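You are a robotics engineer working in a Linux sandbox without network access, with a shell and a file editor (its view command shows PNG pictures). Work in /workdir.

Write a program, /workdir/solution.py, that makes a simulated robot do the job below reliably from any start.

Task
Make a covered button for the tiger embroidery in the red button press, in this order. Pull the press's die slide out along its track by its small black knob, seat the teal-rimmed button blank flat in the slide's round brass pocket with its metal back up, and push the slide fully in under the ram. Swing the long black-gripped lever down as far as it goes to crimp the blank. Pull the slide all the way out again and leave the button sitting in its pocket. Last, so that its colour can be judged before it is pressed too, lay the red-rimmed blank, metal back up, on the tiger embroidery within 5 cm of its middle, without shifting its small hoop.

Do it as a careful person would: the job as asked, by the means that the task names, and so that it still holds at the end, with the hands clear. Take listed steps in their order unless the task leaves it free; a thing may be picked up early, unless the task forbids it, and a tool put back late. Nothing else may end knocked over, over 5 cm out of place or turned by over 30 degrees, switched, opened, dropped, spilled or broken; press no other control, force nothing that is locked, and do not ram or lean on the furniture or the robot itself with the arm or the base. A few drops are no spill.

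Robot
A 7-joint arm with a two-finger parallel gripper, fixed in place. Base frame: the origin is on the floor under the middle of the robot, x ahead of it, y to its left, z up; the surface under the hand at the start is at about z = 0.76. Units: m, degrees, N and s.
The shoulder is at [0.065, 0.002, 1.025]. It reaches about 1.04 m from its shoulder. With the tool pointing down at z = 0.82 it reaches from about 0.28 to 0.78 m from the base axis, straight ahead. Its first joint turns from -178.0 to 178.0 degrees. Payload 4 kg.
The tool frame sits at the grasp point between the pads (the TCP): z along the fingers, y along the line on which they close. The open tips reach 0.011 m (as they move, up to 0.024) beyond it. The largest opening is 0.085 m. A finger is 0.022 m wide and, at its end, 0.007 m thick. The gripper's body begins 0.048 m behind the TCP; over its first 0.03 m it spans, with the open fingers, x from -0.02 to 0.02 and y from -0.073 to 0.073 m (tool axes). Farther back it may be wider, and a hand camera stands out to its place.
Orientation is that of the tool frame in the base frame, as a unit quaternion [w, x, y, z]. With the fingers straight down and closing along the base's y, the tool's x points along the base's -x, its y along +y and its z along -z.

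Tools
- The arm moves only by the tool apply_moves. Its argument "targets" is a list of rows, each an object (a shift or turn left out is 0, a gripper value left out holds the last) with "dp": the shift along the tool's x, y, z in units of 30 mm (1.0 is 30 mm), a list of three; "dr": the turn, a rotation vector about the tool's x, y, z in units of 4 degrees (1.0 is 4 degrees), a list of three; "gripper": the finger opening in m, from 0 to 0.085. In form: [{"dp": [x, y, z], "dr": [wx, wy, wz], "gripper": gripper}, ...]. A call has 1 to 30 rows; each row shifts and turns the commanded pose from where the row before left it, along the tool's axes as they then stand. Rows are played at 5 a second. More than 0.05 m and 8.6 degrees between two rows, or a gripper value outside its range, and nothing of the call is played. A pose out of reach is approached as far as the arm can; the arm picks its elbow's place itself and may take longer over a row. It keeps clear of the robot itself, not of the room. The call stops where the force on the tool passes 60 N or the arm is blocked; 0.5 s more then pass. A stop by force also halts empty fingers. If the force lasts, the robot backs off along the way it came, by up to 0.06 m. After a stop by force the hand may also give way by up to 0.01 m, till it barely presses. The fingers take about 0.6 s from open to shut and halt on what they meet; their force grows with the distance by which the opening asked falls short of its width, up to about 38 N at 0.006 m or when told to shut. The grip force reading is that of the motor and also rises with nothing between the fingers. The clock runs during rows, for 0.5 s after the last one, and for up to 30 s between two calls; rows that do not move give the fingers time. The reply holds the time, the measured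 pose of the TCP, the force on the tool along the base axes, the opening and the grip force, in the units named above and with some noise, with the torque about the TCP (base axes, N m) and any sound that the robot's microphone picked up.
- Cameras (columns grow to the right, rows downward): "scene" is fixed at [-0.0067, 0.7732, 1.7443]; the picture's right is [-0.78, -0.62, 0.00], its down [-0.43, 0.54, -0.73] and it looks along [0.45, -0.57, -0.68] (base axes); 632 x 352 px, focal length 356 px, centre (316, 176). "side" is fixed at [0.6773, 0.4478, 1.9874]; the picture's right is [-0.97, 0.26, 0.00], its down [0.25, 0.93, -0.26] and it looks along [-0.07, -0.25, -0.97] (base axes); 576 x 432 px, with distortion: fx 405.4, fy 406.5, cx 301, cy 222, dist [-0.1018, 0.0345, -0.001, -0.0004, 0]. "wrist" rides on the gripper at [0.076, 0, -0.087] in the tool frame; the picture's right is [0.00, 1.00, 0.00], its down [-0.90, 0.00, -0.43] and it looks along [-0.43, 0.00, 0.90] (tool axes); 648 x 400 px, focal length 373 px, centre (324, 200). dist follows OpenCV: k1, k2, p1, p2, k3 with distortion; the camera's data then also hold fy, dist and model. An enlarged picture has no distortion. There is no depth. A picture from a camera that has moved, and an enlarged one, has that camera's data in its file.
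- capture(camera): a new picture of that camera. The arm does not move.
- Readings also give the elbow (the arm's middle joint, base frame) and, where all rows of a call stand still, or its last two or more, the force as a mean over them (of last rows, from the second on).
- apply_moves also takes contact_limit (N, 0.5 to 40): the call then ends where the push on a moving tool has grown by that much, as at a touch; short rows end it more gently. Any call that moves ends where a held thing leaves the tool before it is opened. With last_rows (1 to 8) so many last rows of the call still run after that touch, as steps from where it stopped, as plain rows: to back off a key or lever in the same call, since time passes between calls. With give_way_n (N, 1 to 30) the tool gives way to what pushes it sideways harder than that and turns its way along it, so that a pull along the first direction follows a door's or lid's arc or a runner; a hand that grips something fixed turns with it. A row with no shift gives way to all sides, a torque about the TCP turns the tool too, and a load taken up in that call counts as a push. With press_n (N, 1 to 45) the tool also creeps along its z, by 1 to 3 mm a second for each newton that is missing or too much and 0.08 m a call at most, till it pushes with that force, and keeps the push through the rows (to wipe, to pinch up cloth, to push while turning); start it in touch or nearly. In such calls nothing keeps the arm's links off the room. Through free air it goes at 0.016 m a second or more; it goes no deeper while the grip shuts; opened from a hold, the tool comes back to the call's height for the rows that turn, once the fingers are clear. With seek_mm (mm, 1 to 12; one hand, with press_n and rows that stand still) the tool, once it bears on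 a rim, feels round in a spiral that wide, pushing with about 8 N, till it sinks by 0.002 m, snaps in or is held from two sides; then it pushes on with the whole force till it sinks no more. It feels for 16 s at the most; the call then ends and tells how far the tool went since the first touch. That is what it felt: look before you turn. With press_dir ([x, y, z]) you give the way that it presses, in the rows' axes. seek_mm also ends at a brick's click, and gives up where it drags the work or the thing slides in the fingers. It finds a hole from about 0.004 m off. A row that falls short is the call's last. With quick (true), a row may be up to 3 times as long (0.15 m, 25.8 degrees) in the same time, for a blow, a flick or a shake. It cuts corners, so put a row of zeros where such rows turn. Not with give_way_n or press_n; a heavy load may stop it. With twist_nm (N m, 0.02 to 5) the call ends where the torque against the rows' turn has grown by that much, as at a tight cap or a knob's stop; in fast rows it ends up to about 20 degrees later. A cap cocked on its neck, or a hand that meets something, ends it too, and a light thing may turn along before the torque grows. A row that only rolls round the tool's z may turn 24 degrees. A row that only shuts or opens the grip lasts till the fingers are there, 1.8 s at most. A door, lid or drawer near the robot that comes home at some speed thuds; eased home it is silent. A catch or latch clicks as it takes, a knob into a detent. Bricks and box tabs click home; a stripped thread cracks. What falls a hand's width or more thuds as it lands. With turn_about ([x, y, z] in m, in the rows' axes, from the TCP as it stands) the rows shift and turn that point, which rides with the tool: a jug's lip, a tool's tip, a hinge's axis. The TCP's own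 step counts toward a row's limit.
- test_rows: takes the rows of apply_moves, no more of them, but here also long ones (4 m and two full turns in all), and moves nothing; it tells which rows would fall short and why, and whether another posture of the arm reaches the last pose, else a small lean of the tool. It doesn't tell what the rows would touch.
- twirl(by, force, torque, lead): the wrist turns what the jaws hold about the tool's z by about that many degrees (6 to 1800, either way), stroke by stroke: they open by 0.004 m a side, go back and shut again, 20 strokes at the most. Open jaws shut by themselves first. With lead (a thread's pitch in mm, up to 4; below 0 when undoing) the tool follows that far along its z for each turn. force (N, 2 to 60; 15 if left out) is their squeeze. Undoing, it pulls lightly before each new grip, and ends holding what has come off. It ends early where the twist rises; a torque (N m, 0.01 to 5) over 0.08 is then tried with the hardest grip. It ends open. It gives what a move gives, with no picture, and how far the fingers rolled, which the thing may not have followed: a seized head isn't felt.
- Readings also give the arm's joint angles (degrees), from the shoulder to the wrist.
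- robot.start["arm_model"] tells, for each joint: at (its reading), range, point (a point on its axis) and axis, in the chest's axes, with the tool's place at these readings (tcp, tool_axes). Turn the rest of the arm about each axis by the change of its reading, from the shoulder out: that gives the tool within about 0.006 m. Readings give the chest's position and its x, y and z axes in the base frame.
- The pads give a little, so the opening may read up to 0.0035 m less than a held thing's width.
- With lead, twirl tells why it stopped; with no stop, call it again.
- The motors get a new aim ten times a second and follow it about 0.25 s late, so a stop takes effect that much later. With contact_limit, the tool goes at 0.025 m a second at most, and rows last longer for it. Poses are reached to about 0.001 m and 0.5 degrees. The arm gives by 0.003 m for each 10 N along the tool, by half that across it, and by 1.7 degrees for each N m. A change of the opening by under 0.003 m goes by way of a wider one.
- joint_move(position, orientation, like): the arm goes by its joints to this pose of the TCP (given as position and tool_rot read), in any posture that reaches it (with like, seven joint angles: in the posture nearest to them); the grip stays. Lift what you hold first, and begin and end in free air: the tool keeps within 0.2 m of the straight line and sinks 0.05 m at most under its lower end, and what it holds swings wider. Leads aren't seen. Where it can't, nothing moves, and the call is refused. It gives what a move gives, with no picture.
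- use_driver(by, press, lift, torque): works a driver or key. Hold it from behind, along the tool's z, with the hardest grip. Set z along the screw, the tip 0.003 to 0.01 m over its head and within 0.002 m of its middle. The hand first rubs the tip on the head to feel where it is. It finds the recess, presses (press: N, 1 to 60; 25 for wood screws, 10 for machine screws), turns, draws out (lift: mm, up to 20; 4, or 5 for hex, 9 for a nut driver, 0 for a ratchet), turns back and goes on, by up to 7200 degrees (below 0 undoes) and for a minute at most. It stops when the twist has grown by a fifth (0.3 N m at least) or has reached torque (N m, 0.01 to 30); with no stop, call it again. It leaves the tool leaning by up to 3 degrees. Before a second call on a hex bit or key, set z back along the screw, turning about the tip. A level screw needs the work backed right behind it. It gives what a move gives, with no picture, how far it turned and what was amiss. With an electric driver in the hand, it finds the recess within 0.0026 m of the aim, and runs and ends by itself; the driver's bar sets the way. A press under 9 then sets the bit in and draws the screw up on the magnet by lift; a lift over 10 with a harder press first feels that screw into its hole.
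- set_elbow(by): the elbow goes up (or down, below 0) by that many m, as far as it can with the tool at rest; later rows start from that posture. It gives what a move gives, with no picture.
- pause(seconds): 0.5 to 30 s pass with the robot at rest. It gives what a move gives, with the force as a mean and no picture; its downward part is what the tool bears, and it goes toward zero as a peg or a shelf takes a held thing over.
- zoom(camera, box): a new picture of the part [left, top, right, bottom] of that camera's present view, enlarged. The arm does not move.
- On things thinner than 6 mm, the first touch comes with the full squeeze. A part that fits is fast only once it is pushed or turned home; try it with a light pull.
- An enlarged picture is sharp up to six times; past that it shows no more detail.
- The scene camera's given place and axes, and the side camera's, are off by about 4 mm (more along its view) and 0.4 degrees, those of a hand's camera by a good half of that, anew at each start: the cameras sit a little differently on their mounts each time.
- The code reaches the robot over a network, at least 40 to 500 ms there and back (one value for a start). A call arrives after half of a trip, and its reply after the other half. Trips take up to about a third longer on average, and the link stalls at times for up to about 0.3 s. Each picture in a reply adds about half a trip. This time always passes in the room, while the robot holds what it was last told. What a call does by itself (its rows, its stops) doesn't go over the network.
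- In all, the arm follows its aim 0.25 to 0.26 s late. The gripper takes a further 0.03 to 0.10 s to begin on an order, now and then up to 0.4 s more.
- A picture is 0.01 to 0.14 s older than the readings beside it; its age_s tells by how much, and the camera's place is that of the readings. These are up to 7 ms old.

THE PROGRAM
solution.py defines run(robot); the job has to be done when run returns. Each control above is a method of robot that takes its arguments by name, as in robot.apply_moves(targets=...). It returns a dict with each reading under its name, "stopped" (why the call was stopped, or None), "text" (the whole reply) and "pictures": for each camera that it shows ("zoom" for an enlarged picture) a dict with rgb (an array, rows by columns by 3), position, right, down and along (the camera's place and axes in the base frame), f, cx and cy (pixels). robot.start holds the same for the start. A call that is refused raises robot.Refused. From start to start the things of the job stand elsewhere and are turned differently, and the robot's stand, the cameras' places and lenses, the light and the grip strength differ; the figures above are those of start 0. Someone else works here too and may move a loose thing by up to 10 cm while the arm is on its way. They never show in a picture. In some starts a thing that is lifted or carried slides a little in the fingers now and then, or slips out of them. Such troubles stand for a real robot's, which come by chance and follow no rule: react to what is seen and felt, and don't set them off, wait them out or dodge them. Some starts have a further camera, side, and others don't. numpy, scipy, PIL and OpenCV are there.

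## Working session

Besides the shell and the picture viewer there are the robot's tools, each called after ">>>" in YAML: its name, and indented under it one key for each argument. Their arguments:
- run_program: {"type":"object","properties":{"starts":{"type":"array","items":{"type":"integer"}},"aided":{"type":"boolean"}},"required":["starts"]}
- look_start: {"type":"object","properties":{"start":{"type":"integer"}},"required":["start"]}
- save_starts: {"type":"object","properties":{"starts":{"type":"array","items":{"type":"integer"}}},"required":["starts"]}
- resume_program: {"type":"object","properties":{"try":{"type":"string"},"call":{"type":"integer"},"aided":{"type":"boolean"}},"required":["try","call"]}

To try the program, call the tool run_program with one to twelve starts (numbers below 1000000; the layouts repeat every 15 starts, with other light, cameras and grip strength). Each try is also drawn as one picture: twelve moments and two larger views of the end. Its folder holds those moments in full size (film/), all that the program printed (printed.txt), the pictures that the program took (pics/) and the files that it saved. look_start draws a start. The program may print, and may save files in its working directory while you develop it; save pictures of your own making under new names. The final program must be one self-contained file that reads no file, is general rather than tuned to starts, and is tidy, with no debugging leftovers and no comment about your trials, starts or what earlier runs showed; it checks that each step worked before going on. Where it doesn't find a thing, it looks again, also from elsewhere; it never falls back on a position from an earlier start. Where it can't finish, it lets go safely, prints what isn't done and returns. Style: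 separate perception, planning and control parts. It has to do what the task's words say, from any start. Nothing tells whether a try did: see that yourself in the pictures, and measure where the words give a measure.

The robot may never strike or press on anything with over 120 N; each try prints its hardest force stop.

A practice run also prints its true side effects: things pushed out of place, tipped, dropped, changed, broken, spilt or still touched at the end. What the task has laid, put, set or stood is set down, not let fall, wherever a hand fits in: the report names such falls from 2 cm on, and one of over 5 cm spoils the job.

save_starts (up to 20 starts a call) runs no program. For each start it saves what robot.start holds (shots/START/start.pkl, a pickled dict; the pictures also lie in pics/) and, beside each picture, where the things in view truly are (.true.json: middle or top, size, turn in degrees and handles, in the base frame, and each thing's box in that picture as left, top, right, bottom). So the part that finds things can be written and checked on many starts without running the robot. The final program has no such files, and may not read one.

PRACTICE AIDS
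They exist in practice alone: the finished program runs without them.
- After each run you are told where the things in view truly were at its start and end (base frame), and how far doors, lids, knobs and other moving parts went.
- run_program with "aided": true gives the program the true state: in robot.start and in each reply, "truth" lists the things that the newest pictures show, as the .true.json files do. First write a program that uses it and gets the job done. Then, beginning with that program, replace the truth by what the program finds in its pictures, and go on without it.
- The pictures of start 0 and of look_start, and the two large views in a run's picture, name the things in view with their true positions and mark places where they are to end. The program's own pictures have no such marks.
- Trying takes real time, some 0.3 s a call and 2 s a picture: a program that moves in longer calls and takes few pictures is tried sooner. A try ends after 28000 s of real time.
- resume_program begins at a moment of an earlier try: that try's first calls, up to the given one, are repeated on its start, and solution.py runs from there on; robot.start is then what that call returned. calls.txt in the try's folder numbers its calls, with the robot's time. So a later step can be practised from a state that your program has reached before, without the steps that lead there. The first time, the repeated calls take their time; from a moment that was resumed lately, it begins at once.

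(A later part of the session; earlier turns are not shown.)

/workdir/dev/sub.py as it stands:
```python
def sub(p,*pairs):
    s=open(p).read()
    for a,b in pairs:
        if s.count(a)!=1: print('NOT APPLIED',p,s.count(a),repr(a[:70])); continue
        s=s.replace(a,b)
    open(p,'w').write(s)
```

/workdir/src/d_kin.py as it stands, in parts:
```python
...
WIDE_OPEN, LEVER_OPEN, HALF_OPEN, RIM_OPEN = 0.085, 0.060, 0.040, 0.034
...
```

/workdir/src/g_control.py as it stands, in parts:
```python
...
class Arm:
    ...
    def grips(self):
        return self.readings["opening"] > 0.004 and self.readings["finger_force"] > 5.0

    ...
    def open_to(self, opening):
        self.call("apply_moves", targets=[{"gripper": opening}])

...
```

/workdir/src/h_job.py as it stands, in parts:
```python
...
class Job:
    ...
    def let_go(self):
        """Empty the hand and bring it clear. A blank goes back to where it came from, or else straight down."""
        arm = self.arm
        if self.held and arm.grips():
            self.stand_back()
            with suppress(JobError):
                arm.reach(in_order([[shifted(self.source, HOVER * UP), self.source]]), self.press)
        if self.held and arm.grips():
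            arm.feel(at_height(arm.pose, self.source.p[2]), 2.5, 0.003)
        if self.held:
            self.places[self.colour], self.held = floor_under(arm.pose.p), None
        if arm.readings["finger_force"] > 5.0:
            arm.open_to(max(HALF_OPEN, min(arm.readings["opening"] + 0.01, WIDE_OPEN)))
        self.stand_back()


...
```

```bash
cd /workdir && cat src/c_see.py
```

```text
# ======================================================================================
# Perception
# ======================================================================================

MOUNT_SPREAD = np.array([0.002, 0.002, 0.003, 0.25, 0.25, 0.25])


class Camera(namedtuple("Camera", "position axes f centre")):
    """A pinhole camera; the columns of axes are its right, down and along."""

    def depth(self, points):
        return (points - self.position) @ self.axes[:, 2]

    def project(self, points):
        local = (points - self.position) @ self.axes
        return self.centre + self.f * local[..., :2] / np.maximum(local[..., 2:], 1e-6)

    def hit(self, pixels, point, normal=UP):
        """Where the rays of pixels meet a plane."""
        flat = (pixels - self.centre) / self.f
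        rays = np.concatenate([flat, np.ones_like(flat[..., :1])], -1) @ self.axes.T
        return self.position + rays * ((point - self.position) @ normal / (rays @ normal))[..., None]

    def remounted(self, mount):
        """The camera shifted by mount[:3] and turned by mount[3:], in its own axes."""
        return self._replace(position=self.position + self.axes @ mount[:3],
                             axes=self.axes @ Rotation.from_rotvec(mount[3:], degrees=True).as_matrix())


class View:
    """A picture with its camera. Tints are log ratios of colours, which light and shade hardly change."""

    def __init__(self, picture, mount):
        axes = Rotation.from_matrix(np.array([picture["right"], picture["down"], picture["along"]]).T)
        self.stated = Camera(np.array(picture["position"]), axes.as_matrix(), picture["f"],
                             np.array([picture["cx"], picture["cy"]]) - 0.5)
        self.camera = self.stated.remounted(mount)
        self.rgb = picture["rgb"].astype(np.float32)
        self.size = np.array(self.rgb.shape[1::-1])
        self.light = np.log(self.rgb.mean(2) + 8.0)
        r, g, b = np.moveaxis(np.log(self.rgb + 8.0), 2, 0)
        self.tint = {"teal": g - r, "yellow": g - b, "brown": r - b, "red": r - g - np.maximum(g - b, 0.0)}

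    def shows(self, points):
        pixels = self.camera.project(points)
        return ((pixels >= 0) & (pixels <= self.size - 1)).all(-1)

    def sample(self, image, points):
        """An image of this view, read where a table of points appears."""
        return read(image, self.camera.project(points))

    def plane(self, z, step):
        """A grid on a level plane that spans about what the picture shows."""
        middle = self.camera.hit(self.size / 2, z * UP)
        return grid(middle, 0.55 * self.size[0] * self.camera.depth(middle) / self.camera.f, step)


def read(image, pixels):
    u, v = np.moveaxis(np.clip(pixels, -1e4, 1e4).astype(np.float32), -1, 0)
    return cv2.remap(image, u, v, cv2.INTER_LINEAR, borderMode=cv2.BORDER_REPLICATE)


def mean_over(mask):
    return (mask / mask.sum()).astype(np.float32)


def ring_excess(image, step, ring, other, sectors):
    """By how much a ring round each pixel exceeds another ring, sector by sector, the least first."""
    x, y, _ = np.moveaxis(grid(np.zeros(3), np.max([ring, other]), step), 2, 0)
    radius, sector = np.hypot(x, y), np.floor(np.arctan2(y, x) / (2 * np.pi) * sectors) % sectors
    excess = []
    for number in range(sectors):
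        first, second = (mean_over((sector == number) & (radius >= low) & (radius <= high))
                         for low, high in (ring, other))
        excess.append(cv2.filter2D(image, -1, first - second))
    return np.sort(excess, 0)


def peaks(scores, points, least):
    """The points at the local maxima above a score, the best first."""
    top = (scores == ndimage.maximum_filter(scores, 15)) & (scores > least)
    return list(points[top][np.argsort(-scores[top])])


def plate_pattern(heading, step):
    """Weights that favour a red plate with rails and a slide on it, and nothing red around."""
    points = grid(np.zeros(3), 0.16, step) @ turn("z", heading)
    x, y = points[..., 0], np.abs(points[..., 1])
    plate = (x > -0.135) & (x < 0.030) & (y < 0.055)
    rails = plate & (x > -0.127) & (np.abs(y - 0.031) < 0.0035)
    slide = plate & (x > SLIDE_FRONT) & (y < 0.0275)
    border = (x > -0.150) & (x < 0.030) & (y < 0.070) & ~plate
    return mean_over(plate & ~rails & ~slide) - (mean_over(rails) + mean_over(slide) + mean_over(border)) / 3


def match_press(view, near, reach, headings, step):
    """The press whose plate fits the picture best, or None if none fits."""
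    points = grid(np.array([near[0], near[1], TABLE_Z + BOLTS[0, 2]]), reach + 0.16, step)
    red = np.clip(2 * view.sample(view.tint["red"], points) - 0.2, 0, 1) * view.shows(points)
    best, press = 0.5, None
    for heading in headings:
        pattern = plate_pattern(heading, step)
        scores = cv2.matchTemplate(red.astype(np.float32), pattern, cv2.TM_CCORR)
        row, column = np.add(np.unravel_index(scores.argmax(), scores.shape), len(pattern) // 2)
        if scores.max() > best:
            best, press = scores.max(), Press(np.array([*points[row, column, :2], TABLE_Z]), float(heading))
    return press


def spot_press(view):
    """The press, roughly, in a picture from high up; or None."""
    red = cv2.morphologyEx((view.tint["red"] > 0.35).astype(np.uint8), cv2.MORPH_CLOSE, np.ones((5, 5)))
    count, _, stats, middles = cv2.connectedComponentsWithStats(red)
    if count < 2:
        return None
    near = view.camera.hit(middles[1 + stats[1:, cv2.CC_STAT_AREA].argmax()], TABLE_Z * UP)
    return match_press(view, near, 0.14, np.arange(-180, 180, 3), 0.003)


def find_bolts(view, press, reach):
    """(camera, bolt's number, pixel) for each bolt head that shows within reach of its place."""
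    step = 0.0005
    radius = np.linalg.norm(grid(np.zeros(3), 0.007, step), axis=2)
    head, collar = radius < 0.003, (radius > 0.005) & (radius < 0.007)
    found = []
    for number, bolt in enumerate(press.at(BOLTS)):
        points = grid(bolt, 0.007 + reach, step)
        red = np.maximum(view.sample(view.tint["red"], points), 0)
        scores = cv2.matchTemplate(red, mean_over(collar) - mean_over(head), cv2.TM_CCORR)
        row, column = np.unravel_index(scores.argmax(), scores.shape)
        window = np.s_[row:row + len(radius), column:column + len(radius)]
        red, points = red[window], points[window]
        plate, metal = np.median(red[collar]), np.median(red[head])
        if (view.shows(points).all() and plate - metal > 0.3
                and np.percentile(red[collar], 25) > (plate + metal) / 2):
            weights = np.clip(((plate - red) / (plate - metal) - 0.3) / 0.4, 0, 1) * (radius < 0.0053)
            found.append((view.stated, number, view.camera.project(np.tensordot(mean_over(weights), points))))
    return found


def fit_press(press, sightings):
    """The press, and the error of the camera's mount, that explain all sightings of the bolts."""
    def unpack(x):
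        return Press(x[:3], x[3]), x[4:] * MOUNT_SPREAD

    def misfit(x):
        guess, mount = unpack(x)
        bolts = guess.at(BOLTS)
        errors = [(camera.remounted(mount).project(bolts[number]) - pixel) / 0.4
                  for camera, number, pixel in sightings]
        return np.concatenate([*errors, x[4:], [(x[2] - TABLE_Z) / 0.0003]])

    return unpack(least_squares(misfit, np.r_[press.origin, press.heading, np.zeros(6)], loss="soft_l1",
                                f_scale=2.0, x_scale=[0.001] * 3 + [1.0] * 7).x)


def slide_travel(view, press):
    """How far the slide is out, from its ends against the red plate; None if they don't show."""
    x, lanes = np.arange(-0.145, 0.04, 0.0002), np.r_[-21:-14, 15:22] / 1000.0
    points = press.at(np.stack(np.broadcast_arrays(x[:, None], lanes, SLIDE_TOP), -1))
    red = np.median(np.clip(view.sample(view.tint["red"], points), 0.1, 0.6), 1)
    rise = 30 * ndimage.gaussian_filter1d(red, 6, order=1) * view.shows(points).all(1)
    travels = np.arange(-0.005, SLIDE_TRAVEL + 0.005, 0.0001)
    front, back = -np.interp(SLIDE_FRONT - travels, x, rise), np.interp(SLIDE_BACK - travels, x, rise)
    rough = travels[(front + back).argmax()]
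    edge = (back if rough > SLIDE_TRAVEL / 2 else front) * (np.abs(travels - rough) < 0.005)
    return float(travels[edge.argmax()]) if edge.max() > 0.3 else None


def spot_hoop(view):
    """The middle of the small hoop's cloth, from its wooden ring; or None."""
    step, ring = 0.002, HOOP_RADIUS + np.array([-0.002, 0.002])
    points = view.plane(TABLE_Z + HOOP_HEIGHT, step)
    brown = view.sample(view.tint["brown"], points)
    inner, outer = (ring_excess(brown, step, ring, ring + gap, 12)[2:6].mean(0) for gap in (-0.007, 0.008))
    found = peaks(np.minimum(inner, outer) * view.shows(points), points, 0.08)
    return found[0] if found else None


def spot_tail(view, hoop):
    """The place of the tiger's tail in a hoop, going by the pink flower; the hoop's middle if that is hidden."""
    angles = np.arange(0.0, 360.0, 2.0)
    around = np.array([level(angle) for angle in angles])
    points = hoop + (FLOWER_RADIUS + np.linspace(-0.003, 0.003, 7))[:, None, None] * around
    pink = ndimage.uniform_filter1d(view.sample(view.tint["red"], points).mean(0), 11, mode="wrap")
    if pink.max() < np.median(pink) + 0.2:
        return hoop
    return hoop + TAIL_RADIUS * level(angles[pink.argmax()] + TAIL_ANGLE)


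def spot_blanks(view, colour):
    """Places on the table that may hold a blank of this colour: small dark rings, the likeliest first."""
    step, rim, around, inside = 0.0015, (0.011, 0.014), (0.017, 0.021), (0.003, 0.008)
    points = view.plane(TABLE_Z + BACK_HEIGHT, step)
    dark = -view.sample(view.light, points)
    ring = np.minimum(ring_excess(dark, step, rim, around, 8)[:4].mean(0),
                      2 * ring_excess(dark, step, rim, inside, 8)[:4].mean(0))
    tinted = ring_excess(view.sample(view.tint[colour], points), step, rim, around, 8)[:6].mean(0)
    return peaks(np.minimum(ring, 5 * tinted) * view.shows(points), points, 0.15)


def spot_faces(view, colour):
    """Places on the table that may hold an upturned blank: small discs of this colour, the likeliest first."""
    step = 0.0015
    points = view.plane(TABLE_Z + BACK_HEIGHT, step)
    excess = ring_excess(view.sample(view.tint[colour], points), step, (0.003, 0.011), (0.018, 0.022), 8)
    return peaks(excess[:4].mean(0) * view.shows(points), points, 0.4)


def back_outlines(view, colour, size, dark):
    """The outlines of the metal backs, about size pixels in radius, that a coloured or dark rim encloses."""
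    tint, bright = (cv2.GaussianBlur(image, (0, 0), size / 30) for image in (view.tint[colour], view.rgb.max(2)))
    rims = ((tint > 0.3) | (bright < dark)).astype(np.uint8)
    contours, tree = cv2.findContours(rims, cv2.RETR_CCOMP, cv2.CHAIN_APPROX_NONE)
    metal = view.rgb[..., 0 if colour == "teal" else 1]
    steps = np.linspace(-1, 1, 41) * max(2.5, 0.08 * size)
    for contour, links in zip(contours, tree[0] if contours else []):
        if links[3] < 0 or len(contour) < 20:
            continue
        middle, lengths, _ = cv2.fitEllipse(contour)
        points = contour[np.linspace(0, len(contour), 60, endpoint=False).astype(int), 0].astype(float)
        outward = (points - middle) / np.linalg.norm(points - middle, axis=1, keepdims=True)
        if (0.7 < max(lengths) / (2 * size) < 1.4 and cv2.contourArea(contour) > 0.7 * np.prod(lengths)
                and np.mean(read(tint, (middle + 1.15 * (points - middle))[None]) > 0.3) > 0.3):
            profiles = read(metal, points[:, None] + steps[:, None] * outward[:, None])
            inner, outer = profiles[:, :4].mean(1, keepdims=True), profiles[:, -4:].mean(1, keepdims=True)
            share = np.clip((profiles - outer) / np.maximum(inner - outer, 1.0), 0, 1).mean(1)
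            yield points + (steps[0] + share * np.ptp(steps))[:, None] * outward


def fit_back(camera, outline, near):
    """The blank whose back comes nearest to having this outline, and how badly it fits."""
    def unpack(x):
        return Blank(x[:3], Rotation.from_rotvec([*x[3:], 0.0], degrees=True).apply(UP))

    def misfit(x):
        blank = unpack(x)
        radii = np.linalg.norm(camera.hit(outline, *blank) - blank.back, axis=1)
        return np.r_[(radii - BACK_RADIUS) / 0.0002, x[3:] / 10.0]

    fit = least_squares(misfit, np.r_[camera.hit(outline.mean(0), near), 0.0, 0.0],
                        x_scale=[0.001] * 3 + [1.0] * 2, loss="soft_l1")
    return unpack(fit.x), np.percentile(np.abs(fit.fun), 70)


def find_blank(view, colour, near):
    """The blank of this colour, metal back up, in an enlarged picture round a place; or None."""
    size = view.camera.f * BACK_RADIUS / view.camera.depth(near)
    fits = [fit_back(view.camera, outline, near)
            for dark in (24, 50, 90, 140)       # glare on the metal turns the rim beside it grey
            for outline in back_outlines(view, colour, size, dark)]
    blank, misfit = min(fits, key=lambda fit: fit[1], default=(None, np.inf))
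    return blank if misfit < 2.2 and abs(blank.back[2] - near[2]) < 0.06 else None


def find_face(view, colour, floor):
    """The blank of this colour, lying upturned, in an enlarged picture round a point of the floor; or None."""
    step = 0.0005
    points = grid(floor + BACK_HEIGHT / 2 * UP, 0.035, step)
    depth = step * depth_in(view.sample(view.tint[colour], points) > 0.3)
    core = points[depth > depth.max() - 2 * step]
    if abs(depth.max() - BLANK_RADIUS) > 0.0022 or np.ptp(core, axis=0).max() > 0.012:
        return None
    return Blank(core.mean(0) - BACK_HEIGHT / 2 * UP, -UP)


def at_level(view, blank, z):
    """The blank moved along its line of sight to a known height of its back."""
    return blank._replace(back=view.camera.hit(view.camera.project(blank.back), z * UP))


def grounded(view, blank, hoop, margin):
    """The blank put on the table or the embroidery, unless it shows higher than that by more than a margin."""
    z = floor_under(blank.back, hoop)[2] + BACK_HEIGHT + 0.006 * blank.askew
    if blank.back[2] > z + margin:
        return blank
    return at_level(view, blank, z)._replace(normal=blank.normal if blank.askew else UP)


def is_crimped(view, blank):
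    """Whether a level blank's rim is smooth; a loose one is pleated, so its brightness ripples."""
    angles = np.linspace(0, 2 * np.pi, 120, endpoint=False)
    around = np.stack([np.cos(angles), np.sin(angles), 0 * angles], -1)
    light = view.sample(view.light, blank.back + np.linspace(0.0115, 0.0128, 5)[:, None, None] * around)
    return np.linalg.norm(np.fft.rfft(light.mean(0))[5:20]) / len(angles) < 0.028


def table_tints(view, place):
    """The table's colour around a thing."""
    points = grid(place, 0.04, 0.004)
    return {name: np.median(view.sample(view.tint[name], points)) for name in ("teal", "yellow")}


def bare_table(view, tints, place):
    """The mask of a picture's smooth parts that have the table's colour.

    Enclosed patches belong to the things that enclose them, except the one that a place lies in.
    """
    stain = np.hypot(*(cv2.GaussianBlur(view.tint[name], (0, 0), 1.0) - tint for name, tint in tints.items()))
    edges = ndimage.gaussian_gradient_magnitude(view.light, 1.0)
    plain = (stain < 0.13) & (edges < 0.04) & (view.light > np.log(50.0))
    patches, count = ndimage.label(plain)
    columns, rows = np.clip(view.camera.project(grid(place, 0.024, 0.002)), 0, view.size - 1).astype(int).T
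    votes = np.bincount(patches[rows, columns].ravel(), minlength=count + 2)[1:]
    return ~ndimage.binary_fill_holes(~plain) | (patches == 1 + votes.argmax())


def depth_in(mask):
    """How many pixels each pixel lies inside a mask; below 0 outside."""
    return (ndimage.distance_transform_edt(mask) - ndimage.distance_transform_edt(~mask)).astype(np.float32)


class FreeSpace:
    """The room round a blank. A point is in free air if some picture shows the bare table behind it."""

    def __init__(self, view, blank, overviews):
        tints = table_tints(view, blank.foot)
        pixels = np.stack(np.meshgrid(*map(np.arange, view.size)), -1)
        own = np.linalg.norm(view.camera.hit(pixels, blank.back) - blank.back, axis=2) < BLANK_RADIUS + 0.003
        self.maps = [(view, depth_in(~(bare_table(view, tints, blank.foot) | own)))]
        self.maps += [(far, depth_in(~bare_table(far, tints, blank.foot)) + 4.0) for far in overviews]

    def intrusion(self, points):
        """How deep each point may lie in something; below 0, how far it is clear."""
        return np.min([np.where(view.shows(points),
                                view.sample(depths, points[None])[0] * view.camera.depth(points) / view.camera.f,
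                                np.inf) for view, depths in self.maps], 0)
```

```bash
cd /workdir && cat src/d_kin.py src/e_route.py src/f_poses.py; grep -n "LEVER_OPEN\|SHUT" src/* dev/*.py
```

```text
# ======================================================================================
# Planning
# ======================================================================================

AMPLE_ROOM = 12.0           # to the joints' ends
CROSSING_HEIGHT = 0.17      # of the tool over the table: above the clutter
HOVER = 0.045               # over a place where a blank is taken or laid
RIGHTING_TILT = 24.0        # of the hand, as it takes a blank that is askew
WIDE_OPEN, LEVER_OPEN, HALF_OPEN, RIM_OPEN = 0.085, 0.060, 0.040, 0.034
Route = namedtuple("Route", "cost posture way")
Berth = namedtuple("Berth", "foot heading tilt")    # where a blank is to be laid, and the hand's least lean there


class Kinematics:
    """The arm's joints: where a posture puts the tool, and which postures can follow a path."""

    def __init__(self, start):
        model = start["arm_model"]
        chest, axes = np.array(start["chest position"]), np.array(start["chest axes"]).T
        self.zero = np.array(model["at"], float)
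        self.low, self.high = np.array(model["range"], float).T
        self.points = np.array(model["point"]) @ axes.T + chest
        self.axes = np.array(model["axis"]) @ axes.T
        self.axes /= np.linalg.norm(self.axes, axis=1, keepdims=True)
        self.crosses = [np.cross(np.eye(3), axis) for axis in self.axes]
        self.tool = Pose(axes @ model["tcp"] + chest,
                         Rotation.from_matrix(axes @ np.array(model["tool_axes"]).T).as_matrix())
        self.upright, points, _ = self.forward(np.zeros(7))
        self.shoulder = np.array([*points[0][:2], points[1][2]])
        self.upper_arm, self.forearm, self.hand = np.diff([*points[[1, 3, 5], 2], self.upright.p[2]])

    def forward(self, joints):
        """The tool's pose, and a point and the axis of every joint."""
        R, shift, points, axes = np.eye(3), np.zeros(3), [], []
        for point, axis, cross, angle in zip(self.points, self.axes, self.crosses,
                                             np.radians(joints - self.zero)):
            points.append(R @ point + shift)
            axes.append(R @ axis)
            R = R @ (np.eye(3) + np.sin(angle) * cross + (1 - np.cos(angle)) * cross @ cross)
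            shift = points[-1] - R @ point
        return Pose(R @ self.tool.p + shift, R @ self.tool.R), np.array(points), np.array(axes)

    def solve(self, pose, joints):
        """The posture for a pose that needs the least motion from the given one, or None."""
        for _ in range(20):
            now, points, axes = self.forward(joints)
            error = np.r_[pose.p - now.p, 0.3 * Rotation.from_matrix(pose.R @ now.R.T).as_rotvec()]
            if np.linalg.norm(error) < 5e-4:
                return joints
            jacobian = np.vstack([np.cross(axes, now.p - points).T, 0.3 * axes.T])
            change = np.degrees(jacobian.T @ np.linalg.solve(jacobian @ jacobian.T + 1e-4 * np.eye(6), error))
            joints = joints + change * min(1.0, 15.0 / np.abs(change).max())
        return None

    def postures(self, pose):
        """Postures for a pose, with the elbow swung more or less to either side."""
        reach = pose.p - self.hand * pose.R[:, 2] - self.shoulder
        length = np.linalg.norm(reach)
        along = (self.upper_arm ** 2 - self.forearm ** 2 + length ** 2) / (2 * length)
        if not abs(along) < self.upper_arm:
            return
        line = reach / length
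        side = np.cross(UP, line) / np.linalg.norm(np.cross(UP, line))
        for swing in np.radians(np.arange(-60, 61, 10)):
            upper = along * line + np.sqrt(self.upper_arm ** 2 - along ** 2) * (
                np.cos(swing) * np.cross(line, side) + np.sin(swing) * side)
            q1 = azimuth(upper)
            q2 = np.degrees(np.arccos(np.clip(upper[2] / self.upper_arm, -1, 1)))
            R = turn("z", q1) @ turn("y", q2)
            lower = R.T @ (reach - upper) / self.forearm
            q3, q4 = -azimuth(lower), np.degrees(np.arccos(np.clip(lower[2], -1, 1)))
            R = (R @ turn("z", -q3) @ turn("y", q4)).T @ pose.R @ self.upright.R.T
            q5, q6 = -azimuth(R[:, 2]), np.degrees(np.arccos(np.clip(R[2, 2], -1, 1)))
            q7 = -azimuth([-R[2, 0], R[2, 1]])
            joints = self.solve(pose, np.array([q1, q2, q3, q4, q5, q6, q7]))
            if joints is not None and self.room(joints) > 0:
                yield joints

    def room(self, joints):
        """Degrees left to the joints' ends, to a straight elbow or wrist and to an elbow below the shoulder."""
        return min((joints - self.low).min(), (self.high - joints).min(),
                   0.8 * (joints[3] - 10.0), joints[5], 95.0 - abs(joints[1]))

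    def follow(self, joints, path):
        """The least room on the way along a path (below 0 where it fails), and the last posture."""
        least = np.inf
        for pose in subdivide(self.forward(joints)[0], path, 0.05, 10.0):
            joints = self.solve(pose, joints)
            if joints is None or self.room(joints) < 0:
                return -1.0, None
            least = min(least, self.room(joints))
        return least, joints


def safe_height(press, p):
    """The least height for the tool to cross at a place; over the lever if that may be near."""
    near_lever = press is None or press.from_lever(p) < 0.11
    return TABLE_Z + (LEVER_TOP + 0.08 if near_lever else CROSSING_HEIGHT)


def crossings(start, goal, press):
    """Ways from one pose to another at a safe height: turning the short way, and the long way."""
    parts = np.linspace(0.0, 1.0, 9)
    places = start.p + parts[:, None] * (goal.p - start.p)
    radii = np.hypot(places[:, 0], places[:, 1])
    places[:, :2] *= np.maximum(1.0, 0.95 * np.interp(parts, [0, 1], radii[[0, -1]]) / (radii + 1e-6))[:, None]
    height = max(safe_height(press, place) for place in places)
    places[:, 2] = np.interp(parts, [0, 1], np.maximum(places[[0, -1], 2], height))
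    short = wrap(heading_of(goal.R) - heading_of(start.R))
    lean = turn_between(start.R, turn("z", -short) @ goal.R)
    for spin in (short, short - np.copysign(360.0, short)):
        yield [Pose(place, turn("z", part * spin) @ start.R
                    @ Rotation.from_rotvec(part * lean, degrees=True).as_matrix())
               for part, place in zip(parts, places)] + [goal]


def way_out(tool, press):
    """The way from wherever the tool stands to free air, in front of the press if that is near."""
    back = backed_off(tool, 0.05)
    way = [back, at_height(back, max(back.p[2], TABLE_Z + CROSSING_HEIGHT))]
    if press and press.from_lever(back.p) < 0.13:
        way.append(at_height(before_press(press, tool.R), way[-1].p[2]))
    return way


def best_crossing(kinematics, joints, legs, press):
    """(room, way): the better way from a posture to the first of some legs, judged with all of them.

    A leg is a list of poses that are followed in straight lines; a crossing leads to each leg.
    """
    best = (-1.0, None)
    for way in crossings(kinematics.forward(joints)[0], legs[0][0], press):
        room, last = kinematics.follow(joints, way + legs[0][1:])
        if room > 0 and legs[1:]:
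            room = min(room, best_crossing(kinematics, last, legs[1:], press)[0])
        if room > best[0]:
            best = (room, way)
        if room >= AMPLE_ROOM:
            break
    return best


def staging_pose(pose):
    """A place high up and near the robot, where the arm is free to change its posture."""
    return Pose(0.45 * level(azimuth(pose.p)) + (TABLE_Z + 0.34) * UP, tool_axes(heading_of(pose.R), 0.0))


def routes(kinematics, joints, legs, press, barred):
    """The routes to the first leg: a direct one, and if that is tight, those by way of a posture not barred."""
    def tightness(room):
        return 2.0 * max(0.0, 1.0 - room / AMPLE_ROOM)

    room, way = best_crossing(kinematics, joints, legs, press)
    if way:
        yield Route(tightness(room), None, way)
    if room < AMPLE_ROOM / 2 and all(any(True for _ in kinematics.postures(leg[-1])) for leg in legs):
        for posture in kinematics.postures(staging_pose(legs[0][0])):
            if any(np.abs(posture - other).max() < 30.0 for other in barred):
                continue
            room, way = best_crossing(kinematics, posture, legs, press)
            if way:
                effort = np.abs(posture - joints).max() / 1000.0 + abs(posture[2]) / 500.0
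                yield Route(1.0 + effort + tightness(room), posture, way)


def choose_route(kinematics, joints, options, press, barred):
    """(route, legs) for the cheapest of the options, which are pairs of a cost and legs; or None."""
    best, best_cost = None, np.inf
    for cost, legs in sorted(options, key=lambda option: option[0]):
        if cost >= best_cost:
            break
        for route in routes(kinematics, joints, legs, press, barred):
            if cost + route.cost < best_cost:
                best, best_cost = (route, legs), cost + route.cost
    return best


def in_order(legs):
    """Options for single legs, of which the earlier are liked better."""
    return [(0.2 * number, [leg]) for number, leg in enumerate(legs)]


def look_pose(target, heading, tilt, distance):
    """The tool's pose that has the target in the middle of the hand's picture."""
    R = tool_axes(heading, tilt)
    return Pose(target - distance * R @ turn("y", -CAMERA_PITCH)[:, 2] - R @ CAMERA_PLACE, R)


def views_from_above(target, distance):
    """Poses that look at a place from above, or as nearly so as the arm may manage; the best first."""
    return [look_pose(target, azimuth(target) + spin, tilt, distance)
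            for tilt, spins in ((-CAMERA_PITCH, (180, 130, -130)), (-10, (180, 90, -90)), (15, (40, -40)))
            for spin in spins]


def survey_poses(first_side):
    """Poses that show the whole table: from high up, and then piece by piece from nearer."""
    for bearing in (60, 20, -20, -60, -100):
        yield look_pose(0.56 * level(first_side * bearing) + TABLE_Z * UP, first_side * bearing + 180, -33.5, 0.68)
    for radius, tilt, sweep in ((0.36, -CAMERA_PITCH, first_side), (0.70, -45.0, -first_side)):
        for bearing in sweep * np.arange(-105, 106, 30):
            yield look_pose(radius * level(bearing) + TABLE_Z * UP, bearing + 180, tilt, 0.48)


def press_views(press):
    """Three lists of poses to choose from: over the press's front, from its side, and from low down."""
    side = 1 if wrap(press.heading - azimuth(press.origin)) > 0 else -1
    return [[look_pose(press.at([-0.025, 0.0, 0.02]), press.heading + side * spin, tilt, distance)
             for spin, tilt in choices]
            for distance, choices in ((0.30, ((40, 15), (35, 25), (30, 32), (-40, 15), (-30, 32))),
                                      (0.27, ((0, 36), (10, 36), (-10, 36))),
                                      (0.31, ((0, 8), (0, 14), (0, 20), (0, 26), (15, 20))))]


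def slide_views(press):
    """Poses that show the slide at any travel."""
    return [look_pose(press.at([-0.055, 0.0, SLIDE_TOP]), press.heading + spin, tilt, 0.25)
            for tilt in (10, 18, 26) for spin in (0, 10, -10)]


def blank_views(press, place):
    """Poses that show a blank and what is round it."""
    if press.covers(place):
        return slide_views(press)
    return views_from_above(place, 0.35 if press.from_lever(place) > 0.18 else 0.52)


def before_press(press, R):
    """The pose from which the hand goes down to the slide."""
    return Pose(press.at([-0.16, 0.0, 0.18]), R)


def knob_pose(press, travel):
    R = tool_axes(press.heading, 30.0)
    return Pose(press.at(KNOB - [travel, 0.0, 0.0]) - 0.017 * R[:, 2], R)


def lever_pose(press, angle, side):
    """The hold on the lever's grip, swung by an angle.

    On the way the hand rolls round the lever to one side, so that a finger comes to lie on top of it:
    friction alone would not pass the crimping force on.
    """
    lever = turn("z", press.heading) @ turn("y", -(angle + LEVER_REST))[:, 2]
    roll = Rotation.from_rotvec(side * np.interp(angle, [40, 75], [0, 65]) * lever, degrees=True)
    R = roll.as_matrix() @ tool_axes(press.heading, 55.0 + angle / 9.0)
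    return Pose(press.at(LEVER_PIVOT) + LEVER_GRIP * lever - 0.008 * R[:, 2], R)


def lever_leg(press, side):
    """From in front of the lever to its grip, and down with it."""
    near = backed_off(lever_pose(press, 0, side), 0.10)
    return [shifted(near, -0.07 * level(press.heading)), near,
            *(lever_pose(press, angle, side) for angle in range(0, 100, 5))]


def lever_angle(press, tool):
    """The lever's angle, from the pose of the tool that holds it."""
    arm = (tool.p + 0.008 * tool.R[:, 2] - press.at(LEVER_PIVOT)) @ turn("z", press.heading)
    return float(np.degrees(np.arctan2(-arm[0], arm[2]))) - LEVER_REST


def corners_at(place, R):
    """The tool's pose that has the fingertips' lowest corners to either side of a place."""
    return Pose(place - R @ FINGER_CORNER, R)


def grasp_pose(foot, heading, tilt):
    """The fingertips round a blank: their lowest corners just clear of what it lies on, and behind its middle.

    Anything but the table may be cloth or thread, and gets more clearance so that it is not pinched.
    """
    clearance, behind = (0.0008, 0.0065) if foot[2] < TABLE_Z + 0.003 else (0.0028, 0.0040)
    return corners_at(foot + clearance * UP - behind * level(heading), tool_axes(heading, tilt))


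def berth_at(kinematics, foot, heading):
    """The berth at a place, with the least lean at which the arm reaches it with room to spare."""
    for tilt in range(5, 40, 5):
        hover = shifted(grasp_pose(foot, heading, tilt), HOVER * UP)
        if any(kinematics.room(posture) >= AMPLE_ROOM for posture in kinematics.postures(hover)):
            break
    return Berth(foot, heading, tilt)


def laying_pose(held, berth):
    """The tool's pose that lays a held blank at a berth, as flat as may be and with nothing lower than that."""
    tilt = np.degrees(np.arctan2(-held.normal[0], -held.normal[2]))
    R = tool_axes(berth.heading, np.clip(tilt, berth.tilt, 35.0))
    overhang = max((R @ (held.foot - FINGER_CORNER))[2], BLANK_RADIUS * np.hypot(*(R @ held.normal)[:2]))
    return Pose(berth.foot - R @ held.foot + overhang * UP, R)


def points_in(boxes, pose):
    """Points spread over boxes in the tool frame and over their mirror images, with the tool at a pose."""
    half = np.vstack([np.stack(np.meshgrid(*(np.linspace(*span, 3) for span in box)), -1).reshape(-1, 3)
                      for box in boxes])
    return pose.p + np.vstack([half, half * [1, -1, 1]]) @ pose.R.T


def crowding(free_space, points):
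    """How many of some points may lie in something; the low ones count most."""
    weights = np.interp(points[:, 2] - TABLE_Z, [0.008, 0.02, 0.10], [5.0, 1.0, 0.1])
    return float(weights @ np.interp(free_space.intrusion(points), [-0.004, 0.012], [0.0, 1.0]) ** 2)


def grasp_leg(foot, heading, tilt):
    grasp = grasp_pose(foot, heading, tilt)
    return [shifted(grasp, HOVER * UP), grasp]


def grasp_options(free_space, foot, normal, tilt, tool, tried):
    """Options to pick a blank up; untried ones with room, little turning and a square hold cost least."""
    for heading in range(-180, 180, 5):
        leg = grasp_leg(foot, heading, tilt)
        cost = (crowding(free_space, points_in(HAND_BOXES, leg[-1]))
                + 0.003 * abs(wrap(heading - heading_of(tool.R))) + 10.0 * abs(normal @ leg[-1].R[:, 1]))
        repeats = sum(max(0.0, 1.0 - abs(wrap(heading - failed)) / 20.0) for failed in tried)
        yield cost + repeats * (3.0 + cost), [leg]


def righting_options(free_space, blank, tool):
    """Options to lower an askew blank, just picked up, on to a bare place nearby.

    An upturned one is stood on its edge: being tapered, it topples from there on to its face.
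    """
    tilt = RIGHTING_TILT - 87.0 * (blank.tilt > 90)
    for site in grid(floor_under(blank.back), 0.10, 0.05).reshape(-1, 3):
        cost = crowding(free_space, grid(site, 0.04, 0.01).reshape(-1, 3)) + 2.0 * apart(site, blank.back)
        for spin in range(-180, 180, 30):
            low = corners_at(site, tool_axes(heading_of(tool.R) + spin, tilt))
            hand = points_in(HAND_BOXES + WRIST_BOXES, shifted(low, 0.015 * UP))
            yield cost + crowding(free_space, hand) + 0.003 * abs(spin), [[shifted(low, HOVER * UP), low]]


def grasps_for(blank, heading, tilt, pocket):
    """The fingers' opening, and the grasps to try in turn. At the pocket the fingertips rest on its rim."""
    if apart(blank.back, pocket) < 0.012:
        place = np.array([*blank.back[:2], TABLE_Z + POCKET_RIM - 0.0012]) - 0.0035 * level(heading)
        return RIM_OPEN, [corners_at(place, tool_axes(heading, tilt))]
    grasp = grasp_pose(blank.foot, heading, tilt)
    return HALF_OPEN, [grasp, shifted(grasp, -0.003 * level(heading))]


def pocket_leg(press, held, berth):
    laying = laying_pose(held, berth)
    return [before_press(press, laying.R), shifted(laying, HOVER * UP), laying]


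def hoop_berths(kinematics, hoop):
    """Berths for several headings, each as far out as the tiger's tail may turn out to be."""
    return [berth_at(kinematics, hoop + TAIL_RADIUS * level(heading), heading)
            for heading in azimuth(hoop) + np.array([30, -30, 50, -50])]


def hoop_leg(held, berth):
    """From a pose that shows the whole hoop down to a berth in it."""
    laying = laying_pose(held, berth)
    return [shifted(laying, 0.12 * UP - 0.05 * level(berth.heading)), laying]
src/d_kin.py:11:WIDE_OPEN, LEVER_OPEN, HALF_OPEN, RIM_OPEN = 0.085, 0.060, 0.040, 0.034
src/h_job.py:157:        arm.open_to(LEVER_OPEN)
src/h_job.py:171:        arm.open_to(LEVER_OPEN)
dev/last_full.py:464:WIDE_OPEN, HALF_OPEN, RIM_OPEN, SHUT = 0.085, 0.040, 0.034, 0.0
dev/last_full.py:1030:        arm.grip(SHUT)
dev/last_full.py:1051:        arm.grip(SHUT)
dev/last_full.py:1146:        arm.grip(SHUT)
```

```bash
cd /workdir && cat build.py dev/hooks.py dev/slips.py dev/sub.py; ls dev runs | head -80
```

```text
import sys,glob
s=''.join(open(f).read() for f in sorted(glob.glob('/workdir/src/[a-z]_*.py')))
for f in sys.argv[1:]: s+=open('/workdir/dev/'+f+'.py').read()
open('/workdir/solution.py','w').write(s); compile(s,'solution.py','exec'); print(len(s.splitlines()),'lines')


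# ---- development hooks ----
import builtins as _b, time as _t
np.set_printoptions(suppress=True, precision=1, linewidth=220)
_log = open('log.txt', 'w')
def LOG(*a): _b.print(*a, file=_log, flush=True)
def print(*a):
    LOG('>>', *a)
    if not a[0].startswith('Done'): _b.print(*a)
_call = Arm.call
_n = [0]; TRUTH = []
def _logged(self, control, **k):
    self.readings.pop('heard', None); r = _call(self, control, **k); _n[0] += 1
    ex = {a: b for a, b in k.items() if a not in ('targets', 'camera', 'position', 'orientation', 'like')}
    if 'targets' in k: ex['n'] = len(k['targets']); ex.update({'g': t['gripper'] for t in k['targets'] if 'gripper' in t})
    LOG('%3d %5.1f %s' % (_n[0], r['time'], control[:7]), ex, np.array(r['position']) * 1000, 'F', r['ft_force'], 'o', r['opening'], r['finger_force'], (r['stopped'] or '')[:130].replace('the force on the tool changed by as much as was asked; the commanded pose now lies on the row', 'TOUCH'), *[(a, b) for a, b in r.items() if 'sound' in a or 'hear' in a])
    if control in ('capture', 'zoom') and 'truth' in r:
        LOG('      truth', *['%s %s%s;' % (t['name'][:3], [round(1000 * x) for x in t['centre']], ' t%d' % t['tilt'] if t.get('tilt') else '') for t in r['truth'] if t['name'] in ('button blank', 'tiger embroidery hoop')])
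        TRUTH.append((_n[0], r['truth']))
        import pickle; pickle.dump(TRUTH, open('truth.pkl', 'wb'))
    return r
Arm.call = _logged
def _show(v):
    if isinstance(v, Blank): return 'Blank%s tilt %.1f' % (v.back * 1000, v.tilt)
    if isinstance(v, Berth): return 'Berth%s %.0f %d' % (v.foot * 1000, v.heading, v.tilt)
    if isinstance(v, Press): return 'Press%s %.2f' % (v.origin * 1000, v.heading)
    if isinstance(v, np.ndarray): return str(v * 1000) if v.shape != (6,) else '%s %s' % (v[:3] * 1000, np.round(v[3:] * 100))
    if isinstance(v, float): return '%.4f' % v
    if isinstance(v, (list, tuple)): return '[' + ', '.join(_show(x) for x in v[:4]) + ']'
    return str(v)
def _wrap(name):
    f = globals()[name]
    def g(*a, **k):
        v = f(*a, **k); LOG('      ', name, *[x for x in a if isinstance(x, str)], _show(v)); return v
    globals()[name] = g
for _name in ('spot_press', 'spot_hoop', 'spot_blanks', 'spot_faces', 'find_face', 'spot_tail', 'find_blank', 'grounded', 'fit_press', 'slide_travel', 'berth_at', 'lever_angle', 'is_crimped'): _wrap(_name)
_choose = choose_route
def choose_route(kin, joints, options, press, barred):
    t0 = _t.time(); options = list(options); v = _choose(kin, joints, options, press, barred)
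    if 20 < len(options) < 100: LOG('       costs', ' '.join('%d:%.1f' % (heading_of(o[1][0][0].R), o[0]) for o in options[::3]))
    LOG('       route', None if v is None else ('cost %.2f' % v[0].cost, v[0].posture, 'option', [i for i, o in enumerate(options) if o[1] is v[1]], 'heading %.0f' % heading_of(v[1][0][0].R)), '%.1fs' % (_t.time() - t0), 'q', joints, *(['BARRED', len(barred)] if barred else []))
    return v

_check = Job.check_hold
def _ch(self):
    before = self.held; r = _check(self)
    LOG('       held', before.back * 1000, before.normal * 100, '->', self.held.back * 1000, self.held.normal * 100); return r
Job.check_hold = _ch

# ---- forced releases in mid-carry, to exercise the recoveries ----
MOST_SETBACKS = 10
_pick = Job.pick_up
_left = {'teal': 3, 'red': 3}
_armed = [False]; _rng = []
def _pick_and_arm(self, colour, berth, onward):
    if not _rng: _rng.append(np.random.default_rng(int(self.arm.readings['time'] * 10)))
    _pick(self, colour, berth, onward)
    if _left[colour]:
        _left[colour] -= 1; _armed[0] = True
Job.pick_up = _pick_and_arm
_call2 = Arm.call
def _slipping(self, control, **k):
    if _armed[0] and control == 'apply_moves' and len(k['targets']) > 7:
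        _armed[0] = False
        n = int(_rng[0].integers(3, len(k['targets']) - 1)); rows = k['targets'][:n + 3]; rows[n]['gripper'] = 0.04
        _call2(self, control, targets=rows); _call2(self, 'pause', seconds=1)
        LOG('   FORCED DROP'); raise JobError('forced')
    return _call2(self, control, **k)
Arm.call = _slipping
_print = print
def print(*a):
    if 'forced' in a[0]: LOG('>>', *a)
    else: _print(*a)
def sub(p,*pairs):
    s=open(p).read()
    for a,b in pairs:
        if s.count(a)!=1: print('NOT APPLIED',p,s.count(a),repr(a[:70])); continue
        s=s.replace(a,b)
    open(p,'w').write(s)
dev:
bolts.pkl
ctl0.py
dd.py
drops.py
e1.py
e2.py
e3.py
e4.py
e5.py
e6.py
geo.py
hooks.py
kin.py
last_full.py
layouts.py
lib.py
misseat.py
model0.py
mont.py
p0.py
pic.py
resume.py
slips.py
sub.py
t1.py
t10.py
t11.py
t12.py
t13.py
t14.py
t15.py
t16.py
t17.py
t18.py
t19.py
t2.py
t20.py
t21.py
t22.py
t23.py
t24.py
t25.py
t26.py
t3.py
t4.py
t5.py
t6.py
t7.py
t8.py
t9.py
x1.py
x2.py
x3.py
x4.py
x5.py
x6.py
x7.py

runs:
002_start0
003_start0
004_start0
005_start0
006_start0
007_start0
008_start0
009_start3
009_start5
010_start16
010_start17
010_start18
010_start21
010_start22
010_start23
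010_start24
010_start25
010_start26
010_start27
010_start29
```

```bash
cd /workdir && PYTHONPATH=dev python3 - <<'E'
from sub import sub
sub('src/h_job.py',
('''        if arm.readings["finger_force"] > 5.0:
            arm.open_to(max(HALF_OPEN, min(arm.readings["opening"] + 0.01, WIDE_OPEN)))
''','''        if arm.grips() or arm.readings["opening"] < HALF_OPEN - 0.002:
            arm.open_to(max(HALF_OPEN, min(arm.readings["opening"] + 0.01, WIDE_OPEN)))
'''))
E
python3 build.py hooks; awk 'length>120{print FILENAME": "FNR": "length}' src/*.py
```

```text
1472 lines
```

>>> run_program:
  starts: [94,95,96,97]
  aided: true

```text
start 94: the program ran to its end; ended at 424 s after 198 calls; force stops 1, the hardest at 60 N; side effects: none; picture: runs/034_start94/film.png
truly, at the start (base frame, m): die slide middle [0.799, -0.14, 0.78], slid to 0.0 (shut 0.0, open 0.08); button blank middle [0.314, -0.012, 0.767], turned 82.0 degrees; press die top [0.81, -0.14, 0.784], turned -90.0 degrees; press lever middle [0.837, -0.174, 0.984], turned to -0.0 degrees (shut 0.0, open 90.0); button blank middle [0.368, 0.261, 0.767], turned -75.0 degrees; tiger embroidery hoop middle [0.538, 0.439, 0.767], turned 5.0 degrees; floss cone middle [0.515, 0.03, 0.824], turned -90.0 degrees; practice hoop middle [0.54, 0.202, 0.765], turned -70.0 degrees; practice hoop screw middle [0.617, 0.223, 0.765], turned to 0.0 degrees (shut -360.0, open 0.0)
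truly, at the end (base frame, m): die slide middle [0.719, -0.14, 0.78], slid to 0.08 (shut 0.0, open 0.08); button blank middle [0.729, -0.14, 0.793], turned -165.0 degrees; press die top [0.73, -0.14, 0.784], turned -90.0 degrees; press lever middle [0.837, -0.174, 0.984], turned to -0.0 degrees (shut 0.0, open 90.0); button blank middle [0.556, 0.427, 0.779], turned 131.0 degrees; tiger embroidery hoop middle [0.538, 0.439, 0.767], turned 5.0 degrees; parked thread middle [0.506, 0.416, 0.776]; parked thread middle [0.505, 0.411, 0.773]; parked thread middle [0.49, 0.423, 0.774]; parked thread middle [0.495, 0.415, 0.772]; parked thread middle [0.493, 0.431, 0.772]; linen cloth middle [0.507, 0.409, 0.764]; parked thread middle [0.588, 0.407, 0.772]; parked thread middle [0.591, 0.409, 0.772]; parked thread middle [0.591, 0.411, 0.772]; parked thread middle [0.556, 0.472, 0.772]
truly, parts that move: die slide slides from 0 (shut) to 80 (open) mm: 0 at the start, 0 to 80 on the way, 80 at the end; press lever turns from 0 (shut) to 90 (open) degrees: -0 at the start, -0 to 84.5 on the way, -0 at the end; practice hoop screw turns from -360 (shut) to 0 (open) degrees: 0 at the start, 0 to 0 on the way, 0 at the end; press ram slides from -1 (shut) to 31 (open) mm: 0 at the start, 0 to 28.2 on the way, 0 at the end; winder chuck turns from 0 (shut) to 360 (open) degrees: 0 at the start, 0 to 0 on the way, 0 at the end; winder crank turns from 0 (shut) to 360 (open) degrees: 0 at the start, 0 to 0 on the way, 0 at the end; bobbin box lid turns from 0 (shut) to 100 (open) degrees: -0 at the start, -0 to -0 on the way, -0 at the end
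Setback (seat the teal blank in the pocket): the arm was stopped (stopped in row 28: the held thing left the tool; the commanded pose is now the measured one).
Setback (seat the teal blank in the pocket): the fingers were stopped (stopped in row 3: the force on the tool passed its limit at 60 N (the readings are from after the stop); the commanded pose is now the measured one).

start 95: the program ran to its end; ended at 285 s after 177 calls; force stops 0; side effects: none; picture: runs/034_start95/film.png
truly, at the start (base frame, m): die slide middle [0.849, 0.01, 0.78], slid to 0.0 (shut 0.0, open 0.08); button blank middle [0.507, 0.059, 0.767], turned 66.0 degrees; press die top [0.86, 0.01, 0.784], turned -90.0 degrees; press lever middle [0.887, -0.024, 0.984], turned to -0.0 degrees (shut 0.0, open 90.0); button blank middle [0.357, 0.324, 0.767], turned -7.0 degrees; tiger embroidery hoop middle [0.528, 0.566, 0.767], turned -16.0 degrees; floss cone middle [0.565, 0.18, 0.824], turned -90.0 degrees; winder chuck middle [0.565, 0.07, 0.806], turned to 0.0 degrees (shut 0.0, open 360.0); practice hoop middle [0.59, 0.352, 0.765], turned -70.0 degrees; empty spool middle [0.665, 0.15, 0.78], turned -90.0 degrees; empty spool middle [0.68, 0.195, 0.78], turned -90.0 degrees; winder crank middle [0.534, -0.03, 0.823], turned to 0.0 degrees (shut 0.0, open 360.0); practice hoop screw middle [0.667, 0.373, 0.765], turned to 0.0 degrees (shut -360.0, open 0.0)
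truly, at the end (base frame, m): die slide middle [0.769, 0.01, 0.78], slid to 0.08 (shut 0.0, open 0.08); button blank middle [0.779, 0.01, 0.793], turned 62.0 degrees; press die top [0.78, 0.01, 0.784], turned -90.0 degrees; press lever middle [0.887, -0.024, 0.984], turned to -0.0 degrees (shut 0.0, open 90.0); button blank middle [0.54, 0.548, 0.779], turned -148.0 degrees; tiger embroidery hoop middle [0.528, 0.566, 0.767], turned -16.0 degrees; parked thread middle [0.49, 0.556, 0.776]; parked thread middle [0.495, 0.513, 0.771]; parked thread middle [0.487, 0.552, 0.773]; parked thread middle [0.564, 0.518, 0.772]; parked thread middle [0.567, 0.519, 0.772]; parked thread middle [0.568, 0.52, 0.772]; parked thread middle [0.479, 0.558, 0.773]; parked thread middle [0.478, 0.561, 0.773]; parked thread middle [0.483, 0.575, 0.772]; linen cloth middle [0.489, 0.548, 0.764]
truly, parts that move: die slide slides from 0 (shut) to 80 (open) mm: 0 at the start, 0 to 80 on the way, 80 at the end; press lever turns from 0 (shut) to 90 (open) degrees: -0 at the start, -0 to 84.6 on the way, -0 at the end; winder chuck turns from 0 (shut) to 360 (open) degrees: 0 at the start, 0 to 0 on the way, 0 at the end; winder crank turns from 0 (shut) to 360 (open) degrees: 0 at the start, 0 to 0 on the way, 0 at the end; practice hoop screw turns from -360 (shut) to 0 (open) degrees: 0 at the start, 0 to 0 on the way, 0 at the end; press ram slides from -1 (shut) to 31 (open) mm: 0 at the start, 0 to 28.2 on the way, 0 at the end; bobbin box lid turns from 0 (shut) to 100 (open) degrees: -0 at the start, -0 to -0 on the way, -0 at the end; hoop thumb screw turns from -360 (shut) to 360 (open) degrees: -0 at the start, -0 to -0 on the way, -0 at the end
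Setback (seat the teal blank in the pocket): the fingers met something beside the blank.
Setback (pull the slide out again): the slide is not at the end of its track.

start 96: the program ran to its end; ended at 268 s after 155 calls; force stops 0; side effects: none; picture: runs/034_start96/film.png
truly, at the start (base frame, m): die slide middle [0.849, -0.09, 0.78], slid to 0.0 (shut 0.0, open 0.08); button blank middle [0.361, 0.039, 0.767], turned -89.0 degrees; press die top [0.86, -0.09, 0.784], turned -90.0 degrees; press lever middle [0.887, -0.124, 0.984], turned to -0.0 degrees (shut 0.0, open 90.0); button blank middle [0.372, 0.329, 0.767], turned -1.0 degrees; tiger embroidery hoop middle [0.57, 0.492, 0.767], turned 156.0 degrees
truly, at the end (base frame, m): die slide middle [0.769, -0.09, 0.78], slid to 0.08 (shut 0.0, open 0.08); button blank middle [0.781, -0.09, 0.793], turned 135.0 degrees; press die top [0.78, -0.09, 0.784], turned -90.0 degrees; press lever middle [0.887, -0.124, 0.984], turned to -0.0 degrees (shut 0.0, open 90.0); button blank middle [0.557, 0.507, 0.779], turned -155.0 degrees; tiger embroidery hoop middle [0.57, 0.492, 0.767], turned 156.0 degrees; parked thread middle [0.559, 0.45, 0.773]; parked thread middle [0.538, 0.472, 0.772]; hoop thumb screw middle [0.569, 0.43, 0.769], turned to 0.0 degrees (shut -360.0, open 360.0); parked thread middle [0.526, 0.478, 0.77]; parked thread middle [0.608, 0.497, 0.776]; parked thread middle [0.613, 0.477, 0.772]; parked thread middle [0.515, 0.471, 0.769]; parked thread middle [0.62, 0.489, 0.773]; parked thread middle [0.619, 0.493, 0.773]; parked thread middle [0.612, 0.5, 0.773]
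truly, parts that move: die slide slides from 0 (shut) to 80 (open) mm: 0 at the start, 0 to 80 on the way, 80 at the end; press lever turns from 0 (shut) to 90 (open) degrees: -0 at the start, -0 to 84.6 on the way, -0 at the end; winder crank turns from 0 (shut) to 360 (open) degrees: 0 at the start, 0 to 0 on the way, 0 at the end; winder chuck turns from 0 (shut) to 360 (open) degrees: 0 at the start, 0 to 0 on the way, 0 at the end; press ram slides from -1 (shut) to 31 (open) mm: 0 at the start, 0 to 28.2 on the way, 0 at the end; bobbin box lid turns from 0 (shut) to 100 (open) degrees: -0 at the start, -0 to -0 on the way, -0 at the end; hoop thumb screw turns from -360 (shut) to 360 (open) degrees: 0 at the start, 0 to 0 on the way, 0 at the end

start 97: the program ran to its end; ended at 262 s after 143 calls; force stops 0; side effects: none; picture: runs/034_start97/film.png
truly, at the start (base frame, m): die slide middle [0.502, -0.699, 0.78], slid to 0.0 (shut 0.0, open 0.08); button blank middle [0.212, -0.226, 0.767], turned -99.0 degrees; press die top [0.509, -0.707, 0.784], turned -135.0 degrees; press lever middle [0.504, -0.75, 0.984], turned to -0.0 degrees (shut 0.0, open 90.0); button blank middle [0.421, -0.052, 0.767], turned 124.0 degrees; tiger embroidery hoop middle [0.689, -0.114, 0.767], turned 173.0 degrees; winder crank middle [0.25, -0.505, 0.823], turned to 0.0 degrees (shut 0.0, open 360.0)
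truly, at the end (base frame, m): die slide middle [0.445, -0.643, 0.78], slid to 0.08 (shut 0.0, open 0.08); button blank middle [0.452, -0.65, 0.793], turned 116.0 degrees; press die top [0.453, -0.65, 0.784], turned -135.0 degrees; press lever middle [0.504, -0.75, 0.984], turned to -0.0 degrees (shut 0.0, open 90.0); button blank middle [0.669, -0.101, 0.779], turned -27.0 degrees; tiger embroidery hoop middle [0.689, -0.114, 0.767], turned 173.0 degrees; parked thread middle [0.643, -0.074, 0.772]; parked thread middle [0.643, -0.075, 0.772]; parked thread middle [0.646, -0.072, 0.772]; parked thread middle [0.651, -0.139, 0.77]; parked thread middle [0.664, -0.142, 0.772]; parked thread middle [0.642, -0.15, 0.769]; parked thread middle [0.692, -0.158, 0.772]; parked thread middle [0.694, -0.158, 0.772]; parked thread middle [0.713, -0.057, 0.771]; parked thread middle [0.727, -0.094, 0.773]
truly, parts that move: die slide slides from 0 (shut) to 80 (open) mm: 0 at the start, 0 to 80 on the way, 80 at the end; press lever turns from 0 (shut) to 90 (open) degrees: -0 at the start, -0 to 84.5 on the way, -0 at the end; winder crank turns from 0 (shut) to 360 (open) degrees: 0 at the start, 0 to 0 on the way, 0 at the end; press ram slides from -1 (shut) to 31 (open) mm: 0 at the start, 0 to 28.1 on the way, 0 at the end; winder chuck turns from 0 (shut) to 360 (open) degrees: 0 at the start, 0 to 0 on the way, 0 at the end; bobbin box lid turns from 0 (shut) to 100 (open) degrees: -0 at the start, -0 to -0 on the way, -0 at the end; hoop thumb screw turns from -360 (shut) to 360 (open) degrees: 0 at the start, 0 to 0 on the way, 0 at the end
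```

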